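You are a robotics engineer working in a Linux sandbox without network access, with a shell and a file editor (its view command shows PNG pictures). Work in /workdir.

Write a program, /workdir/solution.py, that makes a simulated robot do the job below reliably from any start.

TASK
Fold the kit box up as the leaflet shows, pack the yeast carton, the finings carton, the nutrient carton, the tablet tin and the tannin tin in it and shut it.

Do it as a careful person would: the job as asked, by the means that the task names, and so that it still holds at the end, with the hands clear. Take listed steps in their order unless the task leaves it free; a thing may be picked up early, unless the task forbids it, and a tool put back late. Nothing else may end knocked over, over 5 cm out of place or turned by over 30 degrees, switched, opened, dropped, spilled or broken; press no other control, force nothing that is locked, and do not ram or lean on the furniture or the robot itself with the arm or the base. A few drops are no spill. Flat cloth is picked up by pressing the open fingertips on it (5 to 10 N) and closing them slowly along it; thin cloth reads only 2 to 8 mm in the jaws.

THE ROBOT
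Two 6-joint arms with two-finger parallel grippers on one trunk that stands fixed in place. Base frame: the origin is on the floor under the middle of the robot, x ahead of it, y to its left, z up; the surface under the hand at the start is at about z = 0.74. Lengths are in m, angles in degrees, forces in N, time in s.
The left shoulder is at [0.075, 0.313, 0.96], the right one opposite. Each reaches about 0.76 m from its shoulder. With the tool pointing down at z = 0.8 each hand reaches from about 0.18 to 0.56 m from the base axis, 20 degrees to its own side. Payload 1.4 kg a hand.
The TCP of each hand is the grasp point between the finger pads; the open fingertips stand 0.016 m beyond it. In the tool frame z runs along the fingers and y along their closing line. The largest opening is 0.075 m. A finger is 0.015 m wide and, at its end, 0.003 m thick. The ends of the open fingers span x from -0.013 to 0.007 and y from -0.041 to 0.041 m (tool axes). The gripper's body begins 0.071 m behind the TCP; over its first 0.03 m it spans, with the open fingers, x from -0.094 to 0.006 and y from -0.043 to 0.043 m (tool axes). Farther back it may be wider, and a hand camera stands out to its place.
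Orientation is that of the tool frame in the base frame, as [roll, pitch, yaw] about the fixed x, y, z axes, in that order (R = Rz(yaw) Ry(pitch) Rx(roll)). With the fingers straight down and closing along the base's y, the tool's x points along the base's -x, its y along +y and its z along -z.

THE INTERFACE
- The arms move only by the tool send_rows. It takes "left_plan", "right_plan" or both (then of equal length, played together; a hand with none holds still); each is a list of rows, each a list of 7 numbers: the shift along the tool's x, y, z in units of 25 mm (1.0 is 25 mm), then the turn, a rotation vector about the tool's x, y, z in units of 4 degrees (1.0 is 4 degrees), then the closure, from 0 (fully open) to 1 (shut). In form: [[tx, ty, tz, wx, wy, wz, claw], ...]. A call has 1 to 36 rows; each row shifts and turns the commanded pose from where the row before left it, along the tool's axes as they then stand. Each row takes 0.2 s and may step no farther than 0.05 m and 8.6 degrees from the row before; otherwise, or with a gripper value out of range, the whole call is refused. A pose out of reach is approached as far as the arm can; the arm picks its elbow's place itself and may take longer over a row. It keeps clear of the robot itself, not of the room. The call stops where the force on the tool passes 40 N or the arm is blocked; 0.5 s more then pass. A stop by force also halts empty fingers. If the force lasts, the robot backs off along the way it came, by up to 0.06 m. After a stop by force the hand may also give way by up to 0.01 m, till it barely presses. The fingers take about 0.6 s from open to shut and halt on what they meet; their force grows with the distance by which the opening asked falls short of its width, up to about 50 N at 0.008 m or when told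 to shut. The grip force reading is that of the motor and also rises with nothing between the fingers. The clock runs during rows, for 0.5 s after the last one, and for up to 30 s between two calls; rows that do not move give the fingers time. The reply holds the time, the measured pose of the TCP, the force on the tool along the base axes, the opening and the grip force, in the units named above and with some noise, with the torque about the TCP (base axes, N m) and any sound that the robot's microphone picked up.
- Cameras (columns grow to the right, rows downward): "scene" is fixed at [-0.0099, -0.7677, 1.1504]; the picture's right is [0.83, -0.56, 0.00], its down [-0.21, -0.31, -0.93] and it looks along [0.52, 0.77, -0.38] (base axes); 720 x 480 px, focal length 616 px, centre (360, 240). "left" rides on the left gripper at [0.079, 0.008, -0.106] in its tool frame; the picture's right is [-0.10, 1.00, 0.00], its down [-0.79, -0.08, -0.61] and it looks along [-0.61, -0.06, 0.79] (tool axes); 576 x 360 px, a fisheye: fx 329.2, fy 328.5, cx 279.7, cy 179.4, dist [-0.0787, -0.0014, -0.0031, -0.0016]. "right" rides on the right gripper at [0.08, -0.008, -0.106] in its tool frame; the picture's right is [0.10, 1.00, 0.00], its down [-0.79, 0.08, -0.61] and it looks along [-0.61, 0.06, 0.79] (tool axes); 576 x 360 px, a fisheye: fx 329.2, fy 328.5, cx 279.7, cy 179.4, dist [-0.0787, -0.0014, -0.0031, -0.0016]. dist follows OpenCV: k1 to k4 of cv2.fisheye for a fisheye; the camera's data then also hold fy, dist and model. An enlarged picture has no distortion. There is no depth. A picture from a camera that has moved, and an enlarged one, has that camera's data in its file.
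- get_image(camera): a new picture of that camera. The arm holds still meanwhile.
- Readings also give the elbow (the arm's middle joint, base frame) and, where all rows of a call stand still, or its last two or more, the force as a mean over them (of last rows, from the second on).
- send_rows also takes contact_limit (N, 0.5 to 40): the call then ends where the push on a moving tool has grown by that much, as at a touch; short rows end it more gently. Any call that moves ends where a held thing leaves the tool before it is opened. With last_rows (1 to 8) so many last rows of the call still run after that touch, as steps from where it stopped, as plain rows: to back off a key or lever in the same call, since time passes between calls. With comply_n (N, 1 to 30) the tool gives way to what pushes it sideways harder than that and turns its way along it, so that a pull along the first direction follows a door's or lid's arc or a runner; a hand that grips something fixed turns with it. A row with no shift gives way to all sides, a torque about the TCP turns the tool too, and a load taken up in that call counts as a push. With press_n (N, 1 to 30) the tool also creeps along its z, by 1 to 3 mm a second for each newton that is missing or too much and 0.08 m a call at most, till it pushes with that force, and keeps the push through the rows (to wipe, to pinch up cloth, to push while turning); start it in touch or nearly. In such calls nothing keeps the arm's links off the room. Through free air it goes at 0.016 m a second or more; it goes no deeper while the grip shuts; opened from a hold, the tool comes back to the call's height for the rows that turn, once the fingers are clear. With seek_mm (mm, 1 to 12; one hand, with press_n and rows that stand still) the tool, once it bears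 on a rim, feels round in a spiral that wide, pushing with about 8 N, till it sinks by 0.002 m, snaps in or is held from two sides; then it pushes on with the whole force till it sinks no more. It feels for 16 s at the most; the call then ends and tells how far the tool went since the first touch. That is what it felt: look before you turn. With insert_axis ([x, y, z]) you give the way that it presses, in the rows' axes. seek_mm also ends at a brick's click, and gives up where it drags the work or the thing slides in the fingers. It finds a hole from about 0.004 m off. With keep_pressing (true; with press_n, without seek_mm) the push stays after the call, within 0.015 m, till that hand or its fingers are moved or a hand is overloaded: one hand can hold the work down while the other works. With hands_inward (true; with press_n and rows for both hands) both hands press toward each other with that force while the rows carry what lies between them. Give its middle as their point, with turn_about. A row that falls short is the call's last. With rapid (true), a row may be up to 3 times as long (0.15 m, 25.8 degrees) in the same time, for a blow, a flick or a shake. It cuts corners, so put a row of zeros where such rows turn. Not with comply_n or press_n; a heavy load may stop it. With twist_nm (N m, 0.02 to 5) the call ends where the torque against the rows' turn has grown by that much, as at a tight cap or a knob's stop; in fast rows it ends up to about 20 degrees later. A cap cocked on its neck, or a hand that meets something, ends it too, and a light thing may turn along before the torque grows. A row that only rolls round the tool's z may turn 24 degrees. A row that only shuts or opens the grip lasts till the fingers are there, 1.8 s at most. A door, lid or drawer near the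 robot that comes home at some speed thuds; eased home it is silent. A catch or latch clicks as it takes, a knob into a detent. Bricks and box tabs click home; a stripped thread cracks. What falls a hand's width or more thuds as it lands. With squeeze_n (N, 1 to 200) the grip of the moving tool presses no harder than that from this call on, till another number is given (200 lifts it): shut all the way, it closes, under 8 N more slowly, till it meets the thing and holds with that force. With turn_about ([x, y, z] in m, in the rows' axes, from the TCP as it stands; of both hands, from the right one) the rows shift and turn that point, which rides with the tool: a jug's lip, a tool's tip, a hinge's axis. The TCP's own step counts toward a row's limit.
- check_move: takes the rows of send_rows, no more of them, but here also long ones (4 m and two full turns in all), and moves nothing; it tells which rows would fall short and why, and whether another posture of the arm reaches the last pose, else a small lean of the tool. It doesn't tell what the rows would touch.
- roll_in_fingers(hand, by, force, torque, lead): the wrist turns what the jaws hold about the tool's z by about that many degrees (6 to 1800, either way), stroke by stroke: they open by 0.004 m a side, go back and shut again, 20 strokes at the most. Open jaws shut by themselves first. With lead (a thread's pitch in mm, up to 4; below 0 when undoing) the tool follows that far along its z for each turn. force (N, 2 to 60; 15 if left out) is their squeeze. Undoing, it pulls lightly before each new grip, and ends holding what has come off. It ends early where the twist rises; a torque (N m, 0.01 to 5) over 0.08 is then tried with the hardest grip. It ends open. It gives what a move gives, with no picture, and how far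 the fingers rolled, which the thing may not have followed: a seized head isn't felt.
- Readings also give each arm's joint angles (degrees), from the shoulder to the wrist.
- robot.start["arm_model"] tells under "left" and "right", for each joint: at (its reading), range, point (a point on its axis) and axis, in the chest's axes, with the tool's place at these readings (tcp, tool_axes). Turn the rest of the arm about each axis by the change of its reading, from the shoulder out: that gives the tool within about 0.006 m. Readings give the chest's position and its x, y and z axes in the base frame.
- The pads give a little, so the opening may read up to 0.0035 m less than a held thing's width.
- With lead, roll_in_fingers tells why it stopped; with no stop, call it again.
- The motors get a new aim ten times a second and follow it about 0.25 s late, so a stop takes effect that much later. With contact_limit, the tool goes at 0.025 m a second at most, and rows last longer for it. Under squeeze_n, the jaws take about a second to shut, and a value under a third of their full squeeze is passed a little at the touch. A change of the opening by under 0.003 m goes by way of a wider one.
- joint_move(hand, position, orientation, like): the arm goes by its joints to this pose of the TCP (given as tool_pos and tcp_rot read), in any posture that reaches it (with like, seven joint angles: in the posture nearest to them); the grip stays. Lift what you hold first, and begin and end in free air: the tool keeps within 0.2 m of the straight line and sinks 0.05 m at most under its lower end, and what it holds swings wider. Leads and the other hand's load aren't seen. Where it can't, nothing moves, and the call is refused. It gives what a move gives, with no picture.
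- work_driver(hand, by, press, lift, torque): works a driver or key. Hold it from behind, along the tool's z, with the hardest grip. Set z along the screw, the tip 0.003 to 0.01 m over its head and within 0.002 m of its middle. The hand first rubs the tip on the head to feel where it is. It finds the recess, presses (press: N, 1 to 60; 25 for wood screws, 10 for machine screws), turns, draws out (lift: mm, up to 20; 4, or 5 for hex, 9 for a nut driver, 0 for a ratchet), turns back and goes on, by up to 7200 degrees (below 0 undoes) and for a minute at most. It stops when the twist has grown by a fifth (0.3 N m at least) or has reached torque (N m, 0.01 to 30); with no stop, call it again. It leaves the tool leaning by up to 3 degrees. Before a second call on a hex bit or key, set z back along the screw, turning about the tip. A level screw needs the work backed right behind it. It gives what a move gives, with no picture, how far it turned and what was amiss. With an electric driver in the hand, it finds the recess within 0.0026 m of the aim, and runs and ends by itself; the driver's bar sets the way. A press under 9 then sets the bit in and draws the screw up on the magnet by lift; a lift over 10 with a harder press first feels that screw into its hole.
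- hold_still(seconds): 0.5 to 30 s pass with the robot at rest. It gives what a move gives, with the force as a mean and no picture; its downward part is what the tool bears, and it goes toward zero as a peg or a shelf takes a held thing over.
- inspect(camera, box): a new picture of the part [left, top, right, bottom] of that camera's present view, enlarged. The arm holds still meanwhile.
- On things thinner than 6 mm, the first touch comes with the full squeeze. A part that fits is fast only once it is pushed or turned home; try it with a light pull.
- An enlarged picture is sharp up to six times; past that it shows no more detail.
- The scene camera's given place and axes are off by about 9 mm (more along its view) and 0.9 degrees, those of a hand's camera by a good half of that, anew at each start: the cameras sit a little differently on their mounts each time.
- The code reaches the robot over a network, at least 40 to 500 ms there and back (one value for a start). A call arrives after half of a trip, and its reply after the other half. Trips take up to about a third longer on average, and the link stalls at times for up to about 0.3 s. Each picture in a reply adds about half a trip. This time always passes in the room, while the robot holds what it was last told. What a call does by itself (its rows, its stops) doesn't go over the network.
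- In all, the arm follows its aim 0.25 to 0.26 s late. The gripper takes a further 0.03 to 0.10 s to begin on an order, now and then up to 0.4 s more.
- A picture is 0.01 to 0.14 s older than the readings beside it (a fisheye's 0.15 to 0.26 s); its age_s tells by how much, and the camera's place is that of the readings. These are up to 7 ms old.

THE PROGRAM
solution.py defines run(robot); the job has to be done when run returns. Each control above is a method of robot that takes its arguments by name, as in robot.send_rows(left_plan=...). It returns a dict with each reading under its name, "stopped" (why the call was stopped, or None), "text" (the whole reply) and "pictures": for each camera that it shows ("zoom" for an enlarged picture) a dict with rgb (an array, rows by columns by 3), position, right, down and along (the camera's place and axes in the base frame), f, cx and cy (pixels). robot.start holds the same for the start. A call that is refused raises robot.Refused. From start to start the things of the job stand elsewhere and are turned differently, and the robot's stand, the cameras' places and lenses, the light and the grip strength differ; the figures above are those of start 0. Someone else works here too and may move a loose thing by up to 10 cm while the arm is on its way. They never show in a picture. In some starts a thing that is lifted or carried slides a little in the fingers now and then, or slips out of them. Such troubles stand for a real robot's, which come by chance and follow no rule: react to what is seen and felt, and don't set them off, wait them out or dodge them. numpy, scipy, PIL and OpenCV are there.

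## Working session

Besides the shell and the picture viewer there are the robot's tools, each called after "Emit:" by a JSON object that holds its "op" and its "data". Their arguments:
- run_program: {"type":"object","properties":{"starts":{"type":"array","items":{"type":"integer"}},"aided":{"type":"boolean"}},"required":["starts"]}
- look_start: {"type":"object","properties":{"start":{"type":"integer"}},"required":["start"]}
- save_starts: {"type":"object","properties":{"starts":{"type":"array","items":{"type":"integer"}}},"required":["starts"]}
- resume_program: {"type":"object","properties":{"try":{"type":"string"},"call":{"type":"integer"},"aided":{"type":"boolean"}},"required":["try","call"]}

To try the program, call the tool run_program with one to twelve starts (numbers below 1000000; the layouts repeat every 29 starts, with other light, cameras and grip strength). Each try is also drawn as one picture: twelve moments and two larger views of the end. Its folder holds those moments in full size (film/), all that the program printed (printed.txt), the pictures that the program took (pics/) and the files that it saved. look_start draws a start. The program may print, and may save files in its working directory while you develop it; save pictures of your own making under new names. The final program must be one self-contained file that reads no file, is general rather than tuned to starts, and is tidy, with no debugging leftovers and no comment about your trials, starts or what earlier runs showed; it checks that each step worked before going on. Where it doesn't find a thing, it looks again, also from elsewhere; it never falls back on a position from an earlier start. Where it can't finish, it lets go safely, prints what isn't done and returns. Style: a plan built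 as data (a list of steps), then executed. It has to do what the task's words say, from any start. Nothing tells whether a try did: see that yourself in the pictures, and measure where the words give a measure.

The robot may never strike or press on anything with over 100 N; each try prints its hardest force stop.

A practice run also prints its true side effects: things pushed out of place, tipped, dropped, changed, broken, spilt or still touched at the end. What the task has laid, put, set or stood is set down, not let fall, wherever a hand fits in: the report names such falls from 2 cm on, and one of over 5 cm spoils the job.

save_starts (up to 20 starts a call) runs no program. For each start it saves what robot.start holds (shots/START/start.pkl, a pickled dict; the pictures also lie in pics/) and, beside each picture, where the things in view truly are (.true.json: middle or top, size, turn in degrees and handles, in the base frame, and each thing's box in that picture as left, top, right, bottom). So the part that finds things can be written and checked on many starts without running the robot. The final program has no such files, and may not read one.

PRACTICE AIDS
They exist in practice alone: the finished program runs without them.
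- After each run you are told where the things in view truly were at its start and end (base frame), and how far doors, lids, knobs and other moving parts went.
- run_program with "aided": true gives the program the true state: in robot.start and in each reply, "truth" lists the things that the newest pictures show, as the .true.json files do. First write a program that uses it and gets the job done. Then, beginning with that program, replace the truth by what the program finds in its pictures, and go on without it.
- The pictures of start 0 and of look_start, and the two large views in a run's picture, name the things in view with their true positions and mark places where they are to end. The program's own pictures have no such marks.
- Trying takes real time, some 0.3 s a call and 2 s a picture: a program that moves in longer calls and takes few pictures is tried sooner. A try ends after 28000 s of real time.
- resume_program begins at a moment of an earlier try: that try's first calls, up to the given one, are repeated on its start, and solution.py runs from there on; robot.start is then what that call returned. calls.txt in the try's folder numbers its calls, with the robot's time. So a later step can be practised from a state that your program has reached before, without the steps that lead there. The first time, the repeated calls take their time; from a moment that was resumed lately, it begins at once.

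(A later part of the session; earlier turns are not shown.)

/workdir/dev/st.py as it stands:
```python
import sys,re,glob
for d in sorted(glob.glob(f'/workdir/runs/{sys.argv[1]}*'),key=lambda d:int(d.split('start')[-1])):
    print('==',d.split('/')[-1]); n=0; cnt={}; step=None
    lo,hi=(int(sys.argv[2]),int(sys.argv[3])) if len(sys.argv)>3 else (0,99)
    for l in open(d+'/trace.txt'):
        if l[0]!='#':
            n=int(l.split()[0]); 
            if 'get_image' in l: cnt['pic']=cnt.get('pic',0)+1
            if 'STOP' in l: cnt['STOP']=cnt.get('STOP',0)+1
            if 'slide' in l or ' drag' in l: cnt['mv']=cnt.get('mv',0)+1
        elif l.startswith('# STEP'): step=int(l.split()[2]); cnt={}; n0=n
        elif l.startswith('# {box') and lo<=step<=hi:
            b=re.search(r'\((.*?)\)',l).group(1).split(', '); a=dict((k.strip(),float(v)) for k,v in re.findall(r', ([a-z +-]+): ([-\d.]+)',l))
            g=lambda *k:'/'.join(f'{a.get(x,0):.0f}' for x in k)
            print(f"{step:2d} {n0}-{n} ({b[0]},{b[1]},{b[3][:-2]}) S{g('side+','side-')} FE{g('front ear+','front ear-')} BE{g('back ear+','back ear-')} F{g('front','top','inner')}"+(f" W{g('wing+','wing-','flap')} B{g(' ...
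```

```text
truly, at the start (base frame, m): kit box middle [0.307, -0.121, 0.741], turned -165.0 degrees; yeast carton middle [0.271, 0.138, 0.754], turned 148.0 degrees; kit box inside top [0.308, -0.123, 0.743], turned -165.0 degrees; finings carton middle [0.273, 0.221, 0.755], turned 148.0 degrees; nutrient carton middle [0.346, 0.26, 0.755], turned 148.0 degrees; tablet tin middle [0.191, 0.187, 0.755], turned 148.0 degrees; tannin tin middle [0.266, 0.31, 0.755], turned 148.0 degrees; kit box wall top middle [0.272, 0.008, 0.741], turned to -0.0 degrees (shut 90.0, open 0.0); kit box front wall middle [0.279, -0.019, 0.741], turned to -0.0 degrees (shut 90.0, open 0.0); kit box inner wall middle [0.265, 0.035, 0.741], turned to -0.0 degrees (shut 90.0, open 0.0); goods tray middle [0.273, 0.221, 0.746], turned 148.0 degrees; kit box right front ear middle [0.158, -0.051, 0.741], turned to -0.0 degrees (shut 90.0, open 0.0); kit box left front ear middle [0.401, 0.015, 0.741], turned to -0.0 degrees (shut 90.0, open 0.0); kit box right side middle [0.185, -0.154, 0.741], turned to 0.0 degrees (shut 90.0, open 0.0); kit box left side middle [0.429, -0.088, 0.741], turned to 0.0 degrees (shut 90.0, open 0.0); kit box back wall middle [0.335, -0.224, 0.741], turned to -0.0 degrees (shut 90.0, open 0.0)
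truly, at the end (base frame, m): kit box middle [0.326, -0.182, 0.741], turned -177.0 degrees; yeast carton middle [0.271, 0.138, 0.754], turned 148.0 degrees; kit box inside top [0.327, -0.183, 0.743], turned -177.0 degrees; nutrient carton middle [0.347, 0.261, 0.755], turned 148.0 degrees; kit box lid flap middle [0.345, -0.485, 0.742], turned to 0.1 degrees (shut 90.0, open 0.0); kit box lid middle [0.339, -0.388, 0.742], turned to -0.1 degrees (shut 90.0, open 0.0); kit box right lid wing middle [0.223, -0.399, 0.742], turned to 0.2 degrees (shut 90.0, open 0.0); kit box left lid wing middle [0.455, -0.385, 0.742], turned to 0.2 degrees (shut 90.0, open 0.0); kit box right back ear middle [0.234, -0.278, 0.776], turned to 63.3 degrees (shut 90.0, open 0.0); kit box back wall middle [0.333, -0.288, 0.742], turned to 0.1 degrees (shut 90.0, open 0.0); kit box left back ear middle [0.418, -0.262, 0.774], turned to 73.6 degrees (shut 90.0, open 0.0); goods tray middle [0.273, 0.221, 0.746], turned 148.0 degrees; kit box right side middle [0.21, -0.189, 0.761], turned to 50.8 degrees (shut 90.0, open 0.0); kit box left side middle [0.437, -0.175, 0.764], turned to 68.0 degrees (shut 90.0, open 0.0)
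truly, parts that move: kit box wall top turns from 90 (shut) to 0 (open) degrees: -0 at the start, -5.5 to 15.3 on the way, -0.7 at the end; kit box front wall turns from 90 (shut) to 0 (open) degrees: -0 at the start, -5 to 91.9 on the way, 15.6 at the end; kit box inner wall turns from 90 (shut) to 0 (open) degrees: -0 at the start, -27.2 to 131.2 on the way, 0.8 at the end; kit box right front ear turns from 90 (shut) to 0 (open) degrees: -0 at the start, -18.6 to 145.6 on the way, 75.3 at the end; kit box left front ear turns from 90 (shut) to 0 (open) degrees: -0 at the start, -10 to 129.8 on the way, 67.4 at the end; kit box right side turns from 90 (shut) to 0 (open) degrees: 0 at the start, 0 to 138.3 on the way, 50.8 at the end; kit box left side turns from 90 (shut) to 0 (open) degrees: 0 at the start, 0 to 139.4 on the way, 68 at the end; kit box back wall turns from 90 (shut) to 0 (open) degrees: -0 at the start, -0.6 to 2.2 on the way, 0.1 at the end
blank True 3 [ 312. -116.] 196 (307, -121, 741, -165.0, 0)
room 57 edge 0.14 [(array([0.3, 0.2]), -30), (array([0.7, 0.2]), -39)]
  STOP 438 row 5 (left hand): the arm was blocked (hand on something outside)
GROSS 515 crease_top [ 2. -7. -0.] {'top': -63, 'back ear+': -5, 'back ear-': 8}
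  STOP 535 row 5 (left hand): the arm was blocked (hand on something outside)
  STOP 540 row 5 (left hand): the arm was blocked
  STOP 541 row 8 (left hand): the arm was blocked (hand on something outside)
GROSS 558 roll_front [2. 6. 0.] {'front': -44, 'top': 153, 'front ear+': 4}
  STOP 570 row 6 (left hand): the arm was blocked (hand on something outside)
GROSS 591 roll_front [9. 2. 0.] {'front': -27, 'top': 151, 'side+': 4}
  STOP 603 row 6 (left hand): the arm was blocked (hand on something outside)
GROSS 624 roll_front [ 8. -2. -0.] {'front': -35, 'top': 51, 'side-': -4, 'back ear-': 4}
GROSS 666 roll_front [-1.  4.  0.] {'front': -7, 'top': 26}
GROSS 724 roll_front [ 2. -3.  1.] {'front': -30, 'top': 62, 'front ear+': -12, 'side-': -4, 'front ear-': -5, 'back ear-': 5}
GROSS 772 roll_front [2. 2. 2.] {'front': -12, 'top': 22}
FAILED 7 roll the front wall over and lock its tabs [] {'box': (326, -182, 741, -177.0, 0), 'top': -0.7, 'front': 15.6, 'inner': 0.8, 'front ear+': 75.3, 'front ear-': 67.4, 'side+': 50.8, 'side-': 68.0, 'back ear-': 73.6, 'back ear+': 63.3}
0:210 1:253 2:276 3:303 4:320 5:430 6:515 7:806
real 1881 cpu 236 clock 1929.3

start 15: the program ran to its end; ended at 103 s after 57 calls; force stops 0; side effects: none; picture: runs/074_start15/film.png
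truly, at the start (base frame, m): kit box middle [0.434, -0.269, 0.741], turned 175.0 degrees; yeast carton middle [0.58, 0.083, 0.754], turned 153.0 degrees; kit box inside top [0.434, -0.27, 0.743], turned 175.0 degrees; finings carton middle [0.575, 0.167, 0.755], turned 153.0 degrees; nutrient carton middle [0.645, 0.212, 0.755], turned 153.0 degrees; tablet tin middle [0.496, 0.126, 0.755], turned 153.0 degrees; tannin tin middle [0.561, 0.254, 0.755], turned 153.0 degrees; kit box right front ear middle [0.318, -0.15, 0.741], turned to -0.0 degrees (shut 90.0, open 0.0); kit box inner wall middle [0.449, -0.108, 0.741], turned to -0.0 degrees (shut 90.0, open 0.0); kit box wall top middle [0.446, -0.135, 0.741], turned to -0.0 degrees (shut 90.0, open 0.0); kit box front wall middle [0.444, -0.163, 0.741], turned to -0.0 degrees (shut 90.0, open 0.0); kit box right side middle [0.308, -0.257, 0.741], turned to 0.0 degrees (shut 90.0, open 0.0); kit box left front ear middle [0.569, -0.173, 0.741], turned to -0.0 degrees (shut 90.0, open 0.0); kit box right back ear middle [0.299, -0.362, 0.741], turned to 0.0 degrees (shut 90.0, open 0.0); kit box left side middle [0.559, -0.28, 0.741], turned to 0.0 degrees (shut 90.0, open 0.0); kit box back wall middle [0.424, -0.374, 0.741], turned to -0.0 degrees (shut 90.0, open 0.0)
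truly, at the end (base frame, m): kit box middle [0.434, -0.269, 0.741], turned 175.0 degrees; yeast carton middle [0.58, 0.083, 0.754], turned 153.0 degrees; kit box inside top [0.434, -0.27, 0.743], turned 175.0 degrees; finings carton middle [0.575, 0.167, 0.755], turned 153.0 degrees; nutrient carton middle [0.645, 0.212, 0.755], turned 153.0 degrees; tablet tin middle [0.496, 0.126, 0.755], turned 153.0 degrees; tannin tin middle [0.561, 0.254, 0.755], turned 153.0 degrees; kit box right side middle [0.308, -0.257, 0.741], turned to 0.0 degrees (shut 90.0, open 0.0); kit box right back ear middle [0.299, -0.362, 0.741], turned to 0.0 degrees (shut 90.0, open 0.0); kit box back wall middle [0.424, -0.374, 0.741], turned to -0.0 degrees (shut 90.0, open 0.0); kit box right front ear middle [0.318, -0.15, 0.741], turned to -0.0 degrees (shut 90.0, open 0.0); kit box front wall middle [0.444, -0.163, 0.741], turned to -0.0 degrees (shut 90.0, open 0.0); kit box right lid wing middle [0.299, -0.467, 0.741], turned to 0.0 degrees (shut 90.0, open 0.0); kit box wall top middle [0.446, -0.135, 0.741], turned to -0.0 degrees (shut 90.0, open 0.0); kit box lid flap middle [0.406, -0.571, 0.741], turned to 0.0 degrees (shut 90.0, open 0.0); kit box lid middle [0.415, -0.475, 0.741], turned to 0.0 degrees (shut 90.0, open 0.0)
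truly, parts that move: kit box right front ear turns from 90 (shut) to 0 (open) degrees: -0 at the start, -0 to -0 on the way, -0 at the end; kit box inner wall turns from 90 (shut) to 0 (open) degrees: -0 at the start, -0 to -0 on the way, -0 at the end; kit box wall top turns from 90 (shut) to 0 (open) degrees: -0 at the start, -0 to -0 on the way, -0 at the end; kit box front wall turns from 90 (shut) to 0 (open) degrees: -0 at the start, -0 to -0 on the way, -0 at the end; kit box right side turns from 90 (shut) to 0 (open) degrees: 0 at the start, 0 to 0 on the way, 0 at the end; kit box left front ear turns from 90 (shut) to 0 (open) degrees: -0 at the start, -0 to -0 on the way, -0 at the end; kit box right back ear turns from 90 (shut) to 0 (open) degrees: 0 at the start, 0 to 0 on the way, 0 at the end; kit box left side turns from 90 (shut) to 0 (open) degrees: 0 at the start, 0 to 0 on the way, 0 at the end
blank True 3 [ 420. -272.] 172 (434, -269, 741, 175.0, 0)
NO SURVEY

real 121 cpu 15 clock 102.6

start 16: the program ran to its end; ended at 827 s after 341 calls; force stops 1, the hardest at 40 N; side effects: none; picture: runs/074_start16/film.png
truly, at the start (base frame, m): kit box middle [0.414, -0.171, 0.741], turned 165.0 degrees; yeast carton middle [0.408, 0.117, 0.754], turned 137.0 degrees; kit box inside top [0.413, -0.173, 0.743], turned 165.0 degrees; finings carton middle [0.426, 0.198, 0.755], turned 137.0 degrees; nutrient carton middle [0.506, 0.222, 0.755], turned 137.0 degrees; tablet tin middle [0.339, 0.181, 0.755], turned 137.0 degrees; tannin tin middle [0.437, 0.286, 0.755], turned 137.0 degrees; goods tray middle [0.426, 0.198, 0.746], turned 137.0 degrees; kit box right front ear middle [0.32, -0.035, 0.741], turned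 to -0.0 degrees (shut 90.0, open 0.0); kit box right side middle [0.292, -0.139, 0.741], turned to 0.0 degrees (shut 90.0, open 0.0); kit box right back ear middle [0.265, -0.241, 0.741], turned to 0.0 degrees (shut 90.0, open 0.0); kit box front wall middle [0.441, -0.069, 0.741], turned to -0.0 degrees (shut 90.0, open 0.0); kit box wall top middle [0.448, -0.042, 0.741], turned to -0.0 degrees (shut 90.0, open 0.0); kit box inner wall middle [0.456, -0.015, 0.741], turned to -0.0 degrees (shut 90.0, open 0.0); kit box back wall middle [0.386, -0.274, 0.741], turned to -0.0 degrees (shut 90.0, open 0.0); kit box right lid wing middle [0.247, -0.345, 0.741], turned to 0.0 degrees (shut 90.0, open 0.0)
truly, at the end (base frame, m): kit box middle [0.414, -0.214, 0.742], turned -166.0 degrees; yeast carton middle [0.43, 0.138, 0.754], turned 135.0 degrees; kit box inside top [0.414, -0.215, 0.743], turned -166.0 degrees; finings carton middle [0.426, 0.198, 0.755], turned 137.0 degrees; nutrient carton middle [0.506, 0.222, 0.755], turned 137.0 degrees; tablet tin middle [0.339, 0.181, 0.755], turned 137.0 degrees; kit box right front ear middle [0.303, -0.149, 0.777], turned to 67.2 degrees (shut 90.0, open 0.0); kit box inner wall middle [0.378, -0.071, 0.765], turned to 55.7 degrees (shut 90.0, open 0.0); kit box front wall middle [0.388, -0.111, 0.742], turned to 0.1 degrees (shut 90.0, open 0.0); kit box wall top middle [0.381, -0.084, 0.742], turned to 10.3 degrees (shut 90.0, open 0.0); kit box right side middle [0.302, -0.242, 0.762], turned to 57.1 degrees (shut 90.0, open 0.0); kit box left front ear middle [0.475, -0.107, 0.774], turned to 69.1 degrees (shut 90.0, open 0.0); kit box right lid wing middle [0.352, -0.446, 0.742], turned to 0.3 degrees (shut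 90.0, open 0.0); kit box right back ear middle [0.345, -0.323, 0.776], turned to 65.8 degrees (shut 90.0, open 0.0); kit box left side middle [0.521, -0.187, 0.765], turned to 69.0 degrees (shut 90.0, open 0.0); kit box back wall middle [0.44, -0.317, 0.742], turned to -0.0 degrees (shut 90.0, open 0.0)
truly, parts that move: kit box right front ear turns from 90 (shut) to 0 (open) degrees: -0 at the start, -0.1 to 131.1 on the way, 67.2 at the end; kit box right side turns from 90 (shut) to 0 (open) degrees: 0 at the start, 0 to 133.1 on the way, 57.1 at the end; kit box right back ear turns from 90 (shut) to 0 (open) degrees: 0 at the start, 0 to 127.5 on the way, 65.8 at the end; kit box front wall turns from 90 (shut) to 0 (open) degrees: -0 at the start, -0.8 to 4.9 on the way, 0.1 at the end; kit box wall top turns from 90 (shut) to 0 (open) degrees: -0 at the start, -0.1 to 23.3 on the way, 10.3 at the end; kit box inner wall turns from 90 (shut) to 0 (open) degrees: -0 at the start, -0 to 108.2 on the way, 55.7 at the end; kit box back wall turns from 90 (shut) to 0 (open) degrees: -0 at the start, -1.1 to 0.2 on the way, -0 at the end; kit box right lid wing turns from 90 (shut) to 0 (open) degrees: 0 at the start, 0 to 0.3 on the way, 0.3 at the end
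blank True 3 [ 408. -176.] 160 (414, -171, 741, 165.0, 0)
room 57 edge 0.195 [(array([0.4, 0.2]), -42), (array([ 0.6, -0.2]), 5)]
  STOP 278 row 4 (right hand): the force on the tool passed its limit at 40 N 
Traceback (most recent call last):
  File "solution.py", line 2878, in run
    robot.say('STEP',k,what,*args); ok=do(*args); out.append(f'{k}:{robot.n}'); robot.say(robot.true())
                                       ~~^^^^^^^
  File "solution.py", line 1992, in roll_front
    work = self.hold_for([(0, y) for y in (-0.015, 0.005, 0.025)], HOLDS, works, *[self.pulling_options()] * (angles['front'] < 15))
                                                                                  ~~~~~~~~~~~~~~~~~~~~~~~~~^~~~~~~~~~~~~~~~~~~~~~~~
TypeError: can't multiply sequence by non-int of type 'numpy.bool'

0:158 1:172 2:228 3:244 4:259 5:320 6:341
real 809 cpu 67 clock 825.9

start 17: the program ran to its end; ended at 1281 s after 567 calls; force stops 1, the hardest at 40 N; side effects: none; picture: runs/074_start17/film.png
truly, at the start (base frame, m): kit box middle [0.462, -0.195, 0.741], turned -180.0 degrees; yeast carton middle [0.547, 0.346, 0.754], turned 20.0 degrees; kit box inside top [0.462, -0.196, 0.743], turned -180.0 degrees; finings carton middle [0.611, 0.292, 0.755], turned 20.0 degrees; nutrient carton middle [0.595, 0.21, 0.755], turned 20.0 degrees; tablet tin middle [0.636, 0.377, 0.755], turned 20.0 degrees; tannin tin middle [0.684, 0.241, 0.755], turned 20.0 degrees; kit box right front ear middle [0.335, -0.088, 0.741], turned to -0.0 degrees (shut 90.0, open 0.0); kit box right side middle [0.336, -0.196, 0.741], turned to 0.0 degrees (shut 90.0, open 0.0); kit box inner wall middle [0.461, -0.033, 0.741], turned to -0.0 degrees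 (shut 90.0, open 0.0); kit box wall top middle [0.461, -0.061, 0.741], turned to -0.0 degrees (shut 90.0, open 0.0); kit box front wall middle [0.461, -0.088, 0.741], turned to -0.0 degrees (shut 90.0, open 0.0); kit box right back ear middle [0.336, -0.301, 0.741], turned to 0.0 degrees (shut 90.0, open 0.0); kit box left front ear middle [0.587, -0.087, 0.741], turned to -0.0 degrees (shut 90.0, open 0.0); kit box back wall middle [0.462, -0.301, 0.741], turned to -0.0 degrees (shut 90.0, open 0.0); kit box left side middle [0.588, -0.194, 0.741], turned to 0.0 degrees (shut 90.0, open 0.0)
truly, at the end (base frame, m): kit box middle [0.456, -0.231, 0.742], turned -177.0 degrees; yeast carton middle [0.547, 0.346, 0.754], turned 20.0 degrees; kit box inside top [0.456, -0.233, 0.743], turned -177.0 degrees; finings carton middle [0.611, 0.292, 0.755], turned 20.0 degrees; nutrient carton middle [0.595, 0.21, 0.755], turned 20.0 degrees; tablet tin middle [0.636, 0.377, 0.755], turned 20.0 degrees; tannin tin middle [0.684, 0.241, 0.755], turned 20.0 degrees; kit box inner wall middle [0.448, -0.083, 0.763], turned to 61.4 degrees (shut 90.0, open 0.0); kit box left front ear middle [0.531, -0.139, 0.771], turned to 71.0 degrees (shut 90.0, open 0.0); kit box wall top middle [0.449, -0.097, 0.742], turned to 1.4 degrees (shut 90.0, open 0.0); kit box front wall middle [0.45, -0.125, 0.742], turned to 0.1 degrees (shut 90.0, open 0.0); kit box right front ear middle [0.344, -0.148, 0.778], turned to 68.4 degrees (shut 90.0, open 0.0); kit box left side middle [0.563, -0.225, 0.766], turned to 77.3 degrees (shut 90.0, open 0.0); kit box right lid wing middle [0.351, -0.447, 0.742], turned to 0.4 degrees (shut 90.0, open 0.0); kit box right side middle [0.334, -0.238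, 0.755], turned to 33.3 degrees (shut 90.0, open 0.0); kit box left back ear middle [0.541, -0.311, 0.771], turned to 78.0 degrees (shut 90.0, open 0.0)
truly, parts that move: kit box right front ear turns from 90 (shut) to 0 (open) degrees: -0 at the start, -1.3 to 135 on the way, 68.4 at the end; kit box right side turns from 90 (shut) to 0 (open) degrees: 0 at the start, 0 to 125.1 on the way, 33.3 at the end; kit box inner wall turns from 90 (shut) to 0 (open) degrees: -0 at the start, -0.1 to 119.2 on the way, 61.4 at the end; kit box wall top turns from 90 (shut) to 0 (open) degrees: -0 at the start, -0.2 to 15 on the way, 1.4 at the end; kit box front wall turns from 90 (shut) to 0 (open) degrees: -0 at the start, -7.8 to 0.5 on the way, 0.1 at the end; kit box right back ear turns from 90 (shut) to 0 (open) degrees: 0 at the start, -2.1 to 71.7 on the way, 61.1 at the end; kit box left front ear turns from 90 (shut) to 0 (open) degrees: -0 at the start, -11.6 to 138.1 on the way, 71 at the end; kit box back wall turns from 90 (shut) to 0 (open) degrees: -0 at the start, -0.7 to 1.2 on the way, -0.2 at the end
blank True 3 [ 444. -188.] 184 (462, -195, 741, -180.0, 0)
room 58 edge 0.265 [(array([0.6, 0.3]), 18), (array([ 0.6, -0.2]), -1)]
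  STOP 254 row 6 (right hand): the arm was blocked (hand on something outside)
  STOP 312 row 13 (left hand): the force on the tool passed its limit at 40 N 
  STOP 342 row 5 (left hand): the arm was blocked (hand on something outside)
  STOP 371 row 10 (left hand): the arm was blocked (hand on something outside)
Traceback (most recent call last):
  File "solution.py", line 2878, in run
    robot.say('STEP',k,what,*args); ok=do(*args); out.append(f'{k}:{robot.n}'); robot.say(robot.true())
                                       ~~^^^^^^^
  File "solution.py", line 1992, in roll_front
    work = self.hold_for([(0, y) for y in (-0.015, 0.005, 0.025)], HOLDS, works, *[self.pulling_options()] * (angles['front'] < 15))
                                                                                  ~~~~~~~~~~~~~~~~~~~~~~~~~^~~~~~~~~~~~~~~~~~~~~~~~
TypeError: can't multiply sequence by non-int of type 'numpy.bool'

0:263 1:291 2:405 3:420 4:479 5:513 6:567
real 1237 cpu 126 clock 1280.6

start 18: the program ran to its end; ended at 657 s after 286 calls; force stops 0; side effects: none; picture: runs/074_start18/film.png
truly, at the start (base frame, m): kit box middle [0.334, -0.183, 0.741], turned 171.0 degrees; yeast carton middle [0.348, 0.28, 0.754], turned -39.0 degrees; kit box inside top [0.333, -0.185, 0.743], turned 171.0 degrees; finings carton middle [0.335, 0.198, 0.755], turned -39.0 degrees; nutrient carton middle [0.257, 0.169, 0.755], turned -39.0 degrees; tablet tin middle [0.42, 0.221, 0.755], turned -39.0 degrees; tannin tin middle [0.33, 0.109, 0.755], turned -39.0 degrees; goods tray middle [0.335, 0.198, 0.746], turned -39.0 degrees; kit box right front ear middle [0.227, -0.056, 0.741], turned to -0.0 degrees (shut 90.0, open 0.0); kit box wall top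 middle [0.356, -0.051, 0.741], turned to -0.0 degrees (shut 90.0, open 0.0); kit box front wall middle [0.351, -0.078, 0.741], turned to -0.0 degrees (shut 90.0, open 0.0); kit box inner wall middle [0.36, -0.024, 0.741], turned to -0.0 degrees (shut 90.0, open 0.0); kit box right side middle [0.209, -0.162, 0.741], turned to 0.0 degrees (shut 90.0, open 0.0); kit box left front ear middle [0.476, -0.098, 0.741], turned to -0.0 degrees (shut 90.0, open 0.0); kit box right back ear middle [0.192, -0.266, 0.741], turned to 0.0 degrees (shut 90.0, open 0.0); kit box left side middle [0.458, -0.204, 0.741], turned to 0.0 degrees (shut 90.0, open 0.0)
truly, at the end (base frame, m): kit box middle [0.333, -0.28, 0.742], turned -175.0 degrees; yeast carton middle [0.348, 0.28, 0.754], turned -39.0 degrees; kit box inside top [0.333, -0.282, 0.743], turned -175.0 degrees; finings carton middle [0.335, 0.198, 0.755], turned -39.0 degrees; nutrient carton middle [0.257, 0.169, 0.755], turned -39.0 degrees; tablet tin middle [0.42, 0.221, 0.755], turned -39.0 degrees; tannin tin middle [0.33, 0.109, 0.755], turned -39.0 degrees; kit box right lid wing middle [0.236, -0.5, 0.742], turned to 0.3 degrees (shut 90.0, open 0.0); kit box lid middle [0.351, -0.486, 0.741], turned to 0.0 degrees (shut 90.0, open 0.0); kit box right back ear middle [0.233, -0.395, 0.764], turned to 0.2 degrees (shut 90.0, open 0.0); kit box lid flap middle [0.36, -0.582, 0.742], turned to 0.2 degrees (shut 90.0, open 0.0); kit box back wall middle [0.342, -0.386, 0.741], turned to 0.0 degrees (shut 90.0, open 0.0); kit box left lid wing middle [0.467, -0.479, 0.742], turned to 0.0 degrees (shut 90.0, open 0.0); kit box left back ear middle [0.45, -0.375, 0.765], turned to -1.0 degrees (shut 90.0, open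 0.0); kit box right side middle [0.223, -0.29, 0.765], turned to 69.0 degrees (shut 90.0, open 0.0); kit box left side middle [0.44, -0.27, 0.765], turned to 76.0 degrees (shut 90.0, open 0.0)
truly, parts that move: kit box right front ear turns from 90 (shut) to 0 (open) degrees: -0 at the start, -0 to 137 on the way, 68.8 at the end; kit box wall top turns from 90 (shut) to 0 (open) degrees: -0 at the start, -0.1 to 1.1 on the way, -0.1 at the end; kit box front wall turns from 90 (shut) to 0 (open) degrees: -0 at the start, -7.5 to 0.3 on the way, -0 at the end; kit box inner wall turns from 90 (shut) to 0 (open) degrees: -0 at the start, -0 to 1.3 on the way, 0.1 at the end; kit box right side turns from 90 (shut) to 0 (open) degrees: 0 at the start, 0 to 128.2 on the way, 69 at the end; kit box left front ear turns from 90 (shut) to 0 (open) degrees: -0 at the start, -12.4 to 57.3 on the way, 20.1 at the end; kit box right back ear turns from 90 (shut) to 0 (open) degrees: 0 at the start, 0 to 0.2 on the way, 0.2 at the end; kit box left side turns from 90 (shut) to 0 (open) degrees: 0 at the start, 0 to 140.5 on the way, 76 at the end
blank True 5 [ 330. -188.] 168 (334, -183, 741, 171.0, 0)
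room 59 edge 0.155 [(array([0.3, 0.2]), -38), (array([ 0.6, -0.2]), -13)]
FAILED 2 turn an ear in ['front ear-', 62] {'box': (333, -280, 742, -175.0, 0), 'front ear+': 68.8, 'side+': 69.0, 'front ear-': 20.1, 'side-': 76.0, 'back ear-': -1.0, 'wing+': 0.3}
0:170 1:184 2:285
real 696 cpu 74 clock 656.6

start 19: the program ran to its end; ended at 825 s after 361 calls; force stops 0; side effects: none; picture: runs/074_start19/film.png
truly, at the start (base frame, m): kit box middle [0.408, -0.305, 0.741], turned -162.0 degrees; yeast carton middle [0.503, 0.168, 0.754], turned -7.0 degrees; kit box inside top [0.409, -0.307, 0.743], turned -162.0 degrees; finings carton middle [0.536, 0.091, 0.755], turned -7.0 degrees; nutrient carton middle [0.486, 0.025, 0.755], turned -7.0 degrees; tablet tin middle [0.596, 0.156, 0.755], turned -7.0 degrees; tannin tin middle [0.579, 0.013, 0.755], turned -7.0 degrees; kit box front wall middle [0.375, -0.205, 0.741], turned to -0.0 degrees (shut 90.0, open 0.0); kit box wall top middle [0.366, -0.178, 0.741], turned to -0.0 degrees (shut 90.0, open 0.0); kit box inner wall middle [0.358, -0.152, 0.741], turned to -0.0 degrees (shut 90.0, open 0.0); kit box left front ear middle [0.494, -0.164, 0.741], turned to -0.0 degrees (shut 90.0, open 0.0); kit box right front ear middle [0.255, -0.243, 0.741], turned to -0.0 degrees (shut 90.0, open 0.0); kit box left side middle [0.528, -0.266, 0.741], turned to 0.0 degrees (shut 90.0, open 0.0); kit box right side middle [0.289, -0.345, 0.741], turned to 0.0 degrees (shut 90.0, open 0.0); kit box back wall middle [0.442, -0.406, 0.741], turned to -0.0 degrees (shut 90.0, open 0.0); kit box left back ear middle [0.561, -0.366, 0.741], turned to 0.0 degrees (shut 90.0, open 0.0)
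truly, at the end (base frame, m): kit box middle [0.417, -0.257, 0.742], turned -162.0 degrees; yeast carton middle [0.503, 0.168, 0.754], turned -7.0 degrees; kit box inside top [0.418, -0.259, 0.743], turned -162.0 degrees; finings carton middle [0.536, 0.091, 0.755], turned -7.0 degrees; nutrient carton middle [0.486, 0.025, 0.755], turned -7.0 degrees; tablet tin middle [0.596, 0.156, 0.755], turned -7.0 degrees; tannin tin middle [0.579, 0.013, 0.755], turned -7.0 degrees; kit box left front ear middle [0.47, -0.146, 0.774], turned to 68.9 degrees (shut 90.0, open 0.0); kit box inner wall middle [0.372, -0.118, 0.768], turned to 25.7 degrees (shut 90.0, open 0.0); kit box wall top middle [0.376, -0.13, 0.744], turned to 38.7 degrees (shut 90.0, open 0.0); kit box front wall middle [0.384, -0.156, 0.742], turned to 0.1 degrees (shut 90.0, open 0.0); kit box right lid wing middle [0.373, -0.493, 0.742], turned to 0.1 degrees (shut 90.0, open 0.0); kit box left side middle [0.522, -0.222, 0.764], turned to 68.4 degrees (shut 90.0, open 0.0); kit box right back ear middle [0.364, -0.368, 0.773], turned to 67.3 degrees (shut 90.0, open 0.0); kit box right front ear middle [0.309, -0.198, 0.773], turned to 65.3 degrees (shut 90.0, open 0.0); goods tray middle [0.536, 0.091, 0.746], turned -7.0 degrees
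truly, parts that move: kit box front wall turns from 90 (shut) to 0 (open) degrees: -0 at the start, -0.2 to 0.7 on the way, 0.1 at the end; kit box wall top turns from 90 (shut) to 0 (open) degrees: -0 at the start, -0.4 to 78.3 on the way, 38.7 at the end; kit box inner wall turns from 90 (shut) to 0 (open) degrees: -0 at the start, -0.3 to 47.9 on the way, 25.7 at the end; kit box left front ear turns from 90 (shut) to 0 (open) degrees: -0 at the start, -11.3 to 133 on the way, 68.9 at the end; kit box right front ear turns from 90 (shut) to 0 (open) degrees: -0 at the start, -0 to 125.9 on the way, 65.3 at the end; kit box left side turns from 90 (shut) to 0 (open) degrees: 0 at the start, 0 to 140 on the way, 68.4 at the end; kit box right side turns from 90 (shut) to 0 (open) degrees: 0 at the start, 0 to 131.5 on the way, 71 at the end; kit box back wall turns from 90 (shut) to 0 (open) degrees: -0 at the start, -0.5 to 0.2 on the way, -0.2 at the end
blank True 3 [ 408. -302.] 200 (408, -305, 741, -162.0, 0)
room 57 edge 0.206 [(array([0.5, 0.1]), -6), (array([ 0.6, -0.3]), 7)]
Traceback (most recent call last):
  File "solution.py", line 2878, in run
    robot.say('STEP',k,what,*args); ok=do(*args); out.append(f'{k}:{robot.n}'); robot.say(robot.true())
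                                       ~~^^^^^^^
  File "solution.py", line 1992, in roll_front
    work = self.hold_for([(0, y) for y in (-0.015, 0.005, 0.025)], HOLDS, works, *[self.pulling_options()] * (angles['front'] < 15))
                                                                                  ~~~~~~~~~~~~~~~~~~~~~~~~~^~~~~~~~~~~~~~~~~~~~~~~~
TypeError: can't multiply sequence by non-int of type 'numpy.bool'

0:185 1:200 2:247 3:263 4:279 5:341 6:361
real 825 cpu 62 clock 824.6

start 20: the program ran to its end; ended at 805 s after 350 calls; force stops 0; side effects: none; picture: runs/074_start20/film.png
truly, at the start (base frame, m): kit box middle [0.399, -0.064, 0.741], turned 160.0 degrees; yeast carton middle [0.507, 0.345, 0.754], turned -15.0 degrees; kit box inside top [0.398, -0.066, 0.743], turned 160.0 degrees; finings carton middle [0.53, 0.264, 0.755], turned -15.0 degrees; nutrient carton middle [0.471, 0.205, 0.755], turned -15.0 degrees; tablet tin middle [0.598, 0.321, 0.755], turned -15.0 degrees; tannin tin middle [0.562, 0.181, 0.755], turned -15.0 degrees; kit box right side middle [0.28, -0.021, 0.741], turned to 0.0 degrees (shut 90.0, open 0.0); kit box right back ear middle [0.245, -0.121, 0.741], turned to 0.0 degrees (shut 90.0, open 0.0); kit box right front ear middle [0.317, 0.08, 0.741], turned to -0.0 degrees (shut 90.0, open 0.0); kit box back wall middle [0.363, -0.164, 0.741], turned to -0.0 degrees (shut 90.0, open 0.0); kit box front wall middle [0.435, 0.036, 0.741], turned to -0.0 degrees (shut 90.0, open 0.0); kit box right lid wing middle [0.219, -0.223, 0.741], turned to 0.0 degrees (shut 90.0, open 0.0); kit box wall top middle [0.444, 0.062, 0.741], turned to -0.0 degrees (shut 90.0, open 0.0);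 kit box inner wall middle [0.453, 0.088, 0.741], turned to -0.0 degrees (shut 90.0, open 0.0); kit box lid middle [0.329, -0.259, 0.741], turned to -0.0 degrees (shut 90.0, open 0.0)
truly, at the end (base frame, m): kit box middle [0.38, -0.113, 0.742], turned -168.0 degrees; yeast carton middle [0.507, 0.345, 0.754], turned -15.0 degrees; kit box inside top [0.38, -0.115, 0.743], turned -168.0 degrees; finings carton middle [0.53, 0.264, 0.755], turned -15.0 degrees; nutrient carton middle [0.471, 0.205, 0.755], turned -15.0 degrees; tablet tin middle [0.598, 0.321, 0.755], turned -15.0 degrees; tannin tin middle [0.562, 0.181, 0.755], turned -15.0 degrees; kit box right side middle [0.272, -0.136, 0.765], turned to 69.4 degrees (shut 90.0, open 0.0); kit box right back ear middle [0.313, -0.218, 0.773], turned to 66.2 degrees (shut 90.0, open 0.0); kit box right front ear middle [0.279, -0.043, 0.774], turned to 68.6 degrees (shut 90.0, open 0.0); kit box back wall middle [0.401, -0.217, 0.742], turned to -0.1 degrees (shut 90.0, open 0.0); kit box left back ear middle [0.479, -0.183, 0.772], turned to 68.3 degrees (shut 90.0, open 0.0); kit box front wall middle [0.358, -0.009, 0.741], turned to 0.0 degrees (shut 90.0, open 0.0); kit box inner wall middle [0.35, 0.033, 0.763], turned to 59.7 degrees (shut 90.0, open 0.0); kit box left side middle [0.485, -0.092, 0.765], turned to 75.2 degrees (shut 90.0, open 0.0); kit box left front ear middle [0.442, -0.009, 0.772], turned to 66.2 degrees (shut 90.0, open 0.0)
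truly, parts that move: kit box right side turns from 90 (shut) to 0 (open) degrees: 0 at the start, 0 to 133.1 on the way, 69.4 at the end; kit box right back ear turns from 90 (shut) to 0 (open) degrees: 0 at the start, -1.5 to 128.9 on the way, 66.2 at the end; kit box right front ear turns from 90 (shut) to 0 (open) degrees: -0 at the start, -0.2 to 133.1 on the way, 68.6 at the end; kit box back wall turns from 90 (shut) to 0 (open) degrees: -0 at the start, -1 to 0.4 on the way, -0.1 at the end; kit box front wall turns from 90 (shut) to 0 (open) degrees: -0 at the start, -0.2 to 0.6 on the way, 0 at the end; kit box right lid wing turns from 90 (shut) to 0 (open) degrees: 0 at the start, 0 to 0 on the way, 0 at the end; kit box wall top turns from 90 (shut) to 0 (open) degrees: -0 at the start, -0.1 to 13.5 on the way, 1.4 at the end; kit box inner wall turns from 90 (shut) to 0 (open) degrees: -0 at the start, -0 to 116.6 on the way, 59.7 at the end
blank True 3 [402. -62.] 160 (399, -64, 741, 160.0, 0)
room 57 edge 0.045 [(array([0.5, 0.3]), -14), (array([ 0.7, -0.2]), 11)]
Traceback (most recent call last):
  File "solution.py", line 2878, in run
    robot.say('STEP',k,what,*args); ok=do(*args); out.append(f'{k}:{robot.n}'); robot.say(robot.true())
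                                       ~~^^^^^^^
  File "solution.py", line 1992, in roll_front
    work = self.hold_for([(0, y) for y in (-0.015, 0.005, 0.025)], HOLDS, works, *[self.pulling_options()] * (angles['front'] < 15))
                                                                                  ~~~~~~~~~~~~~~~~~~~~~~~~~^~~~~~~~~~~~~~~~~~~~~~~~
TypeError: can't multiply sequence by non-int of type 'numpy.bool'

0:200 1:218 2:246 3:261 4:277 5:307 6:350
real 809 cpu 72 clock 804.5
```

```bash
cd /workdir/dev; sed -i "s/\*\[self.pulling_options()\] \* (angles\['front'\] < 15))/*[self.pulling_options()] * int(angles['front'] < 15))/" steps.py; grep -n "int(angles" steps.py; python3 st.py 074 0 7; cat survey.py
```

```text
821:            work = self.hold_for([(0, y) for y in (-0.015, 0.005, 0.025)], HOLDS, works, *[self.pulling_options()] * int(angles['front'] < 15))
== 074_start2
== 074_start4
 0 58-188 (440,-154,-179) S72/81 FE0/-1 BE0/-1 F0/0/0 mv3 pic16 STOP6
 1 188-203 (440,-154,-179) S66/81 FE74/-1 BE0/-1 F0/0/0 pic2
 2 203-352 (460,-310,-154) S66/74 FE72/18 BE0/-1 F0/1/1 mv5 pic20 STOP7
== 074_start5
 0 57-244 (441,-286,177) S70/80 FE0/-2 BE0/-2 F0/0/0 pic25 mv6 STOP1
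 1 244-366 (503,-147,179) S43/80 FE48/-2 BE0/-2 F0/0/0 mv1 pic15
== 074_start8
 0 57-205 (373,-248,176) S75/79 FE0/-1 BE0/-1 F0/0/0 pic18 STOP3 mv1
 1 205-222 (373,-248,176) S69/79 FE74/-1 BE0/-1 F0/0/0 pic2
 2 222-264 (383,-232,175) S70/78 FE73/74 BE0/-1 F0/0/0 pic6 mv1
 3 264-279 (383,-232,175) S70/77 FE73/74 BE0/76 F0/0/0 pic2
 4 279-294 (383,-233,175) S73/77 FE73/74 BE67/76 F0/0/0 pic2
 5 294-340 (383,-245,175) S73/77 FE73/70 BE66/75 F0/2/18 pic6
 6 340-361 (383,-245,175) S73/77 FE74/74 BE66/75 F0/42/27 pic2
== 074_start11
 0 59-170 (450,-283,-161) S67/78 FE0/-1 BE0/-1 F0/0/0 mv3 pic14 STOP4
 1 170-225 (410,-266,-165) S61/77 FE73/-1 BE0/-1 F0/0/0 mv2 pic8
 2 225-241 (467,-257,-142) S61/94 FE73/94 BE0/-1 F0/0/0 STOP2 pic2
 3 241-271 (405,-228,-162) S61/78 FE73/55 BE0/77 F0/0/0 mv1 pic5
 4 271-286 (406,-229,-162) S64/78 FE73/55 BE72/77 F0/0/0 pic2
 5 286-315 (415,-251,-163) S64/78 FE73/54 BE71/77 F-1/13/3 pic4
 6 315-335 (415,-251,-162) S64/78 FE73/55 BE71/76 F0/56/6 pic2
== 074_start14
 0 57-210 (384,-230,-137) S77/76 FE-1/-1 BE-1/-1 F0/0/0 mv4 pic20
 1 210-253 (433,-238,-167) S64/76 FE76/-1 BE-1/-1 F0/1/1 mv1 pic8
 2 253-276 (435,-243,-168) S64/73 FE76/68 BE-1/-1 F0/-0/0 pic4
 3 276-303 (414,-212,-168) S66/68 FE76/68 BE-1/75 F0/-0/0 mv1 pic4
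 4 303-320 (415,-213,-167) S51/68 FE76/68 BE65/75 F0/-0/0 pic3
 5 320-430 (429,-246,-167) S51/68 FE75/67 BE64/74 F0/0/18 pic14
 6 430-515 (396,-276,174) S51/68 FE75/68 BE64/74 F0/4/69 STOP1 pic12
 7 515-806 (326,-182,-177) S51/68 FE75/67 BE63/74 F16/-1/1 pic35 STOP11 mv3
== 074_start15
== 074_start16
 0 57-158 (391,-172,176) S75/77 FE0/-1 BE0/-1 F0/0/0 pic13 STOP2 mv1
 1 158-172 (392,-172,176) S75/77 FE67/-1 BE0/-1 F0/0/0 pic2
 2 172-228 (420,-206,-166) S69/75 FE67/69 BE0/-1 F0/0/0 mv2 pic8
 3 228-244 (420,-205,-166) S69/69 FE67/69 BE0/76 F0/0/0 pic2
 4 244-259 (420,-206,-166) S74/69 FE67/69 BE66/76 F0/0/0 pic2
 5 259-320 (414,-214,-166) S57/69 FE66/69 BE66/76 F0/4/22 pic8 STOP1 mv1
 6 320-341 (414,-214,-166) S57/69 FE67/69 BE66/76 F0/10/56 pic2
== 074_start17
 0 58-263 (478,-298,-172) S67/79 FE0/-1 BE0/-1 F0/0/0 mv8 pic26 STOP4
 1 263-291 (454,-236,178) S64/79 FE70/-1 BE0/-1 F0/0/0 mv1 pic4
 2 291-405 (412,-233,-169) S60/79 FE69/72 BE0/-1 F0/0/0 mv4 pic16 STOP5
 3 405-420 (412,-233,-169) S60/77 FE69/72 BE0/79 F0/0/0 pic2
 4 420-479 (455,-207,-177) S32/77 FE69/71 BE61/78 F0/0/0 pic8 mv1
 5 479-513 (456,-220,-177) S33/77 FE69/71 BE61/78 F0/0/13 pic4
 6 513-567 (456,-231,-177) S33/77 FE68/71 BE61/78 F0/1/61 pic6
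== 074_start18
 0 59-170 (381,-178,169) S70/80 FE0/-1 BE0/-1 F0/0/0 mv3 pic14 STOP4
 1 170-184 (381,-178,169) S70/80 FE69/-1 BE0/-1 F0/0/0 pic2
 2 184-285 (333,-280,-175) S69/76 FE69/20 BE0/-1 F0/0/0 mv3 pic16 STOP1
== 074_start19
 0 57-185 (428,-304,-164) S73/78 FE0/-1 BE0/-1 F0/0/0 pic16 mv3 STOP1
 1 185-200 (428,-304,-164) S66/78 FE65/-1 BE0/-1 F0/0/0 pic2
 2 200-247 (410,-243,-162) S65/73 FE65/70 BE0/-1 F0/0/0 pic6 mv1
 3 247-263 (411,-243,-162) S65/68 FE65/70 BE0/74 F0/0/0 pic2
 4 263-279 (411,-244,-162) S71/68 FE65/70 BE68/74 F0/0/0 pic2
 5 279-341 (417,-257,-162) S71/68 FE64/69 BE67/74 F0/0/17 pic8
 6 341-361 (417,-257,-162) S71/68 FE65/69 BE67/74 F0/39/26 pic2
== 074_start20
 0 57-200 (408,-61,160) S75/79 FE0/-1 BE0/-1 F0/0/0 pic16 STOP2
 1 200-218 (407,-62,160) S74/79 FE69/-1 BE0/-1 F0/0/0 pic4
 2 218-246 (381,-48,-170) S72/78 FE69/67 BE0/-1 F0/0/0 mv1 pic4
 3 246-261 (380,-48,-170) S72/75 FE69/67 BE0/69 F0/0/0 pic2
 4 261-277 (380,-49,-170) S74/75 FE69/67 BE67/69 F0/0/0 pic2
 5 277-307 (386,-65,-170) S74/75 FE69/66 BE66/69 F0/0/16 pic4
 6 307-350 (380,-113,-168) S69/75 FE69/66 BE66/68 F0/1/60 mv1 pic7


# ---------------------------------------------------------------- calibration
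SIGHT = unit([-0.45, 0, 0.89])       # a free line of sight of the hand's camera, over the fingertips
ERROR_SPREAD = np.r_[[0.04] * 6, np.radians([1e-3, 0.1, 0.08, 0.3, 0.3, 0.01]), np.radians([0.15] + [0.08] * 5),
                     [0.005] * 3, [0.006] * 3]
ERROR_PRIOR = np.r_[[0.0] * 6, np.radians([0, 0.05, 0.03, 0.3, 0.2, 0]), np.radians([-0.2] + [-0.08] * 5), [0.0] * 6]


def stand_clearance(arm, points):
    """Distance of the hand from the robot's shoulder board and from its own arm's foot."""
    board = np.linalg.norm(np.maximum(0, np.maximum(BOARD[0] - points, points - BOARD[1])), axis=1)
    foot = np.linalg.norm(points[:, :2] - arm.chain.points[0, :2], axis=1) - 0.06
    return min(board.min(), np.where(points[:, 2] > BOARD[1, 2], foot, 1.0).min())


def beyond_box(box, points):
    """How far points reach past the flat blank's far side, toward the leaflet that leans back there."""
    local = apply(inv(box.frame()), points)
    far = np.sign(np.cos(box.place[2]))
    return (far * local[:, 0] - SIDE_END - 0.35 * local[:, 2]).max()


class Survey:
    """Finds the arms' errors and the blank's place together, from many pictures of the flat blank."""

    def __init__(self, mover, box):
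        self.mover, self.box = mover, box
        self.views, self.tips, self.pictures = [], {}, {}
        self.table = box.table

    def poses(self, arm, count):
        """Reachable, safe and widely different joint poses from which the hand's camera sees the blank."""
        random = np.random.default_rng(0)
        base, found = arm.chain.points[0], []
        for _ in range(900):
            target = apply(self.box.frame(), [random.uniform(-0.06, 0.06), random.uniform(-0.12, 0.22), 0])
            outward = unit(np.r_[target[:2] - base[:2], 0])
            tool = hand(np.zeros(3), np.r_[random.uniform(-0.55, 0.55, 2), -1], turn(UP, random.uniform(-105, 105)) @ -outward)
            sight = tool[:3, :3] @ SIGHT
            tool[:3, 3] = target - sight * random.uniform(0.22, 0.36) - tool[:3, :3] @ arm.seat[:3, 3]
            if sight[2] > -0.62:
                continue
            points = hand_points(tool, FULL_OPENING)
            if points[:, 2].min() < self.table + 0.075 or beyond_box(self.box, points) > 0 \
                    or stand_clearance(arm, points) < 0.05:
                continue
            q, miss = arm.solve(tool, seed_for(arm, tool), 0.12)
            if miss < 1e-3:
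                found.append(q)
            if len(found) >= 70:
                break
        chosen = [arm.joints()]
        while found and len(chosen) <= count:
            apart = [min(np.linalg.norm((q - c) * [1.5, 1, 1, 1, 1.5, 0.6]) for c in chosen) for q in found]
            chosen.append(found.pop(int(np.argmax(apart))))
        order = [chosen.pop(0)]
        while chosen:
            order.append(chosen.pop(int(np.argmin([np.abs(q - order[-1]).max() for q in chosen]))))
        return order[1:]

    def match(self, arm, state, picture, reach):
        _, seen = match_flat(picture, inv(self.box.frame()) @ arm.camera(state), reach)
        if seen is not None and seen[3].sum() > 16:
            self.views.append((arm, state, seen))

    def settle(self, arm):
        """Fit, and leave out the views that do not agree with the rest."""
        while True:
            self.adjust(arm)
            own, scatter = [view for view in self.views if view[0] is arm], self.scatter(arm)
            if len(own) < 3 or max(scatter) < 0.002:
                return len(own)
            self.views = [view for view in self.views if view is not own[int(np.argmax(scatter))]]

    def review(self, arm):
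        """Match all of an arm's pictures again, now that its errors are known."""
        self.views = [view for view in self.views if view[0] is not arm]
        for state, picture in self.pictures[arm]:
            self.match(arm, state, picture, 0.012)
        return self.settle(arm)

    def look(self, arm):
        picture = self.mover.robot.get_image(camera=arm.side)['pictures'][arm.side]
        self.pictures.setdefault(arm, []).append((arm.state(), picture))
        self.match(arm, arm.state(), picture, 0.036 if sum(view[0] is arm for view in self.views) < 4 else 0.016)
        if len(self.tips.get(arm, [])) < 2:
            zoom = self.mover.robot.inspect(camera=arm.side, box=[140, 40, 420, 260])['pictures']['zoom']
            tips = fingertip_rays(zoom, arm.mount(), arm.opening)
            if tips is not None:
                self.tips.setdefault(arm, []).append((tips, arm.opening))
        self.settle(arm)

    def adjust(self, *arms):
        """Least squares over these arms' errors, and over the blank's place if the right arm is among them."""
        free_box = any(arm.side == 'right' for arm in arms)
        views = [view for view in self.views if view[0] in arms]
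        spread = np.r_[np.tile(ERROR_SPREAD, len(arms)), [0.05, 0.05, 0.2, 0.002] if free_box else []]
        prior = np.r_[np.tile(ERROR_PRIOR, len(arms)), [*self.box.place, self.table] if free_box else []]
        now = np.r_[np.concatenate([arm.errors for arm in arms]), [*self.box.place, self.box.table] if free_box else []]

        def misses(x):
            errors = {arm: x[24 * k:24 * k + 24] for k, arm in enumerate(arms)}
            to_box = inv(pose(rot([0, 0, x[-2]]), [x[-4], x[-3], x[-1]]) if free_box else self.box.frame())
            parts = [seen[3] * edge_misses(seen, to_box @ arm.camera(state, errors[arm])) * 1000
                     for arm, state, seen in views]
            parts = [part / (1 + (part / 2.0) ** 2) ** 0.25 * 0.5 for part in parts]
            for arm in arms:
                for tips, opening in self.tips.get(arm, []):
                    corners = apply(inv(arm.mount(errors[arm])), fingertip_corners(opening))
                    parts.append(np.cross(tips, corners).ravel() / 0.0004)
            return np.concatenate(parts + [(x - prior) / spread])

        x = least_squares(misses, now, x_scale=spread, max_nfev=8).x
        for k, arm in enumerate(arms):
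            arm.errors = x[24 * k:24 * k + 24]
        if free_box:
            self.box.place, self.box.table = x[-4:-1], x[-1]

    def scatter(self, arm):
        """Root mean square miss (m) of each of the arm's views."""
        return [np.sqrt(np.mean(edge_misses(seen, inv(self.box.frame()) @ arm.camera(state)) ** 2))
                for owner, state, seen in self.views if owner is arm]


def seed_for(arm, tool):
    return arm.chain.inverse(tool[None])[0][0]
```

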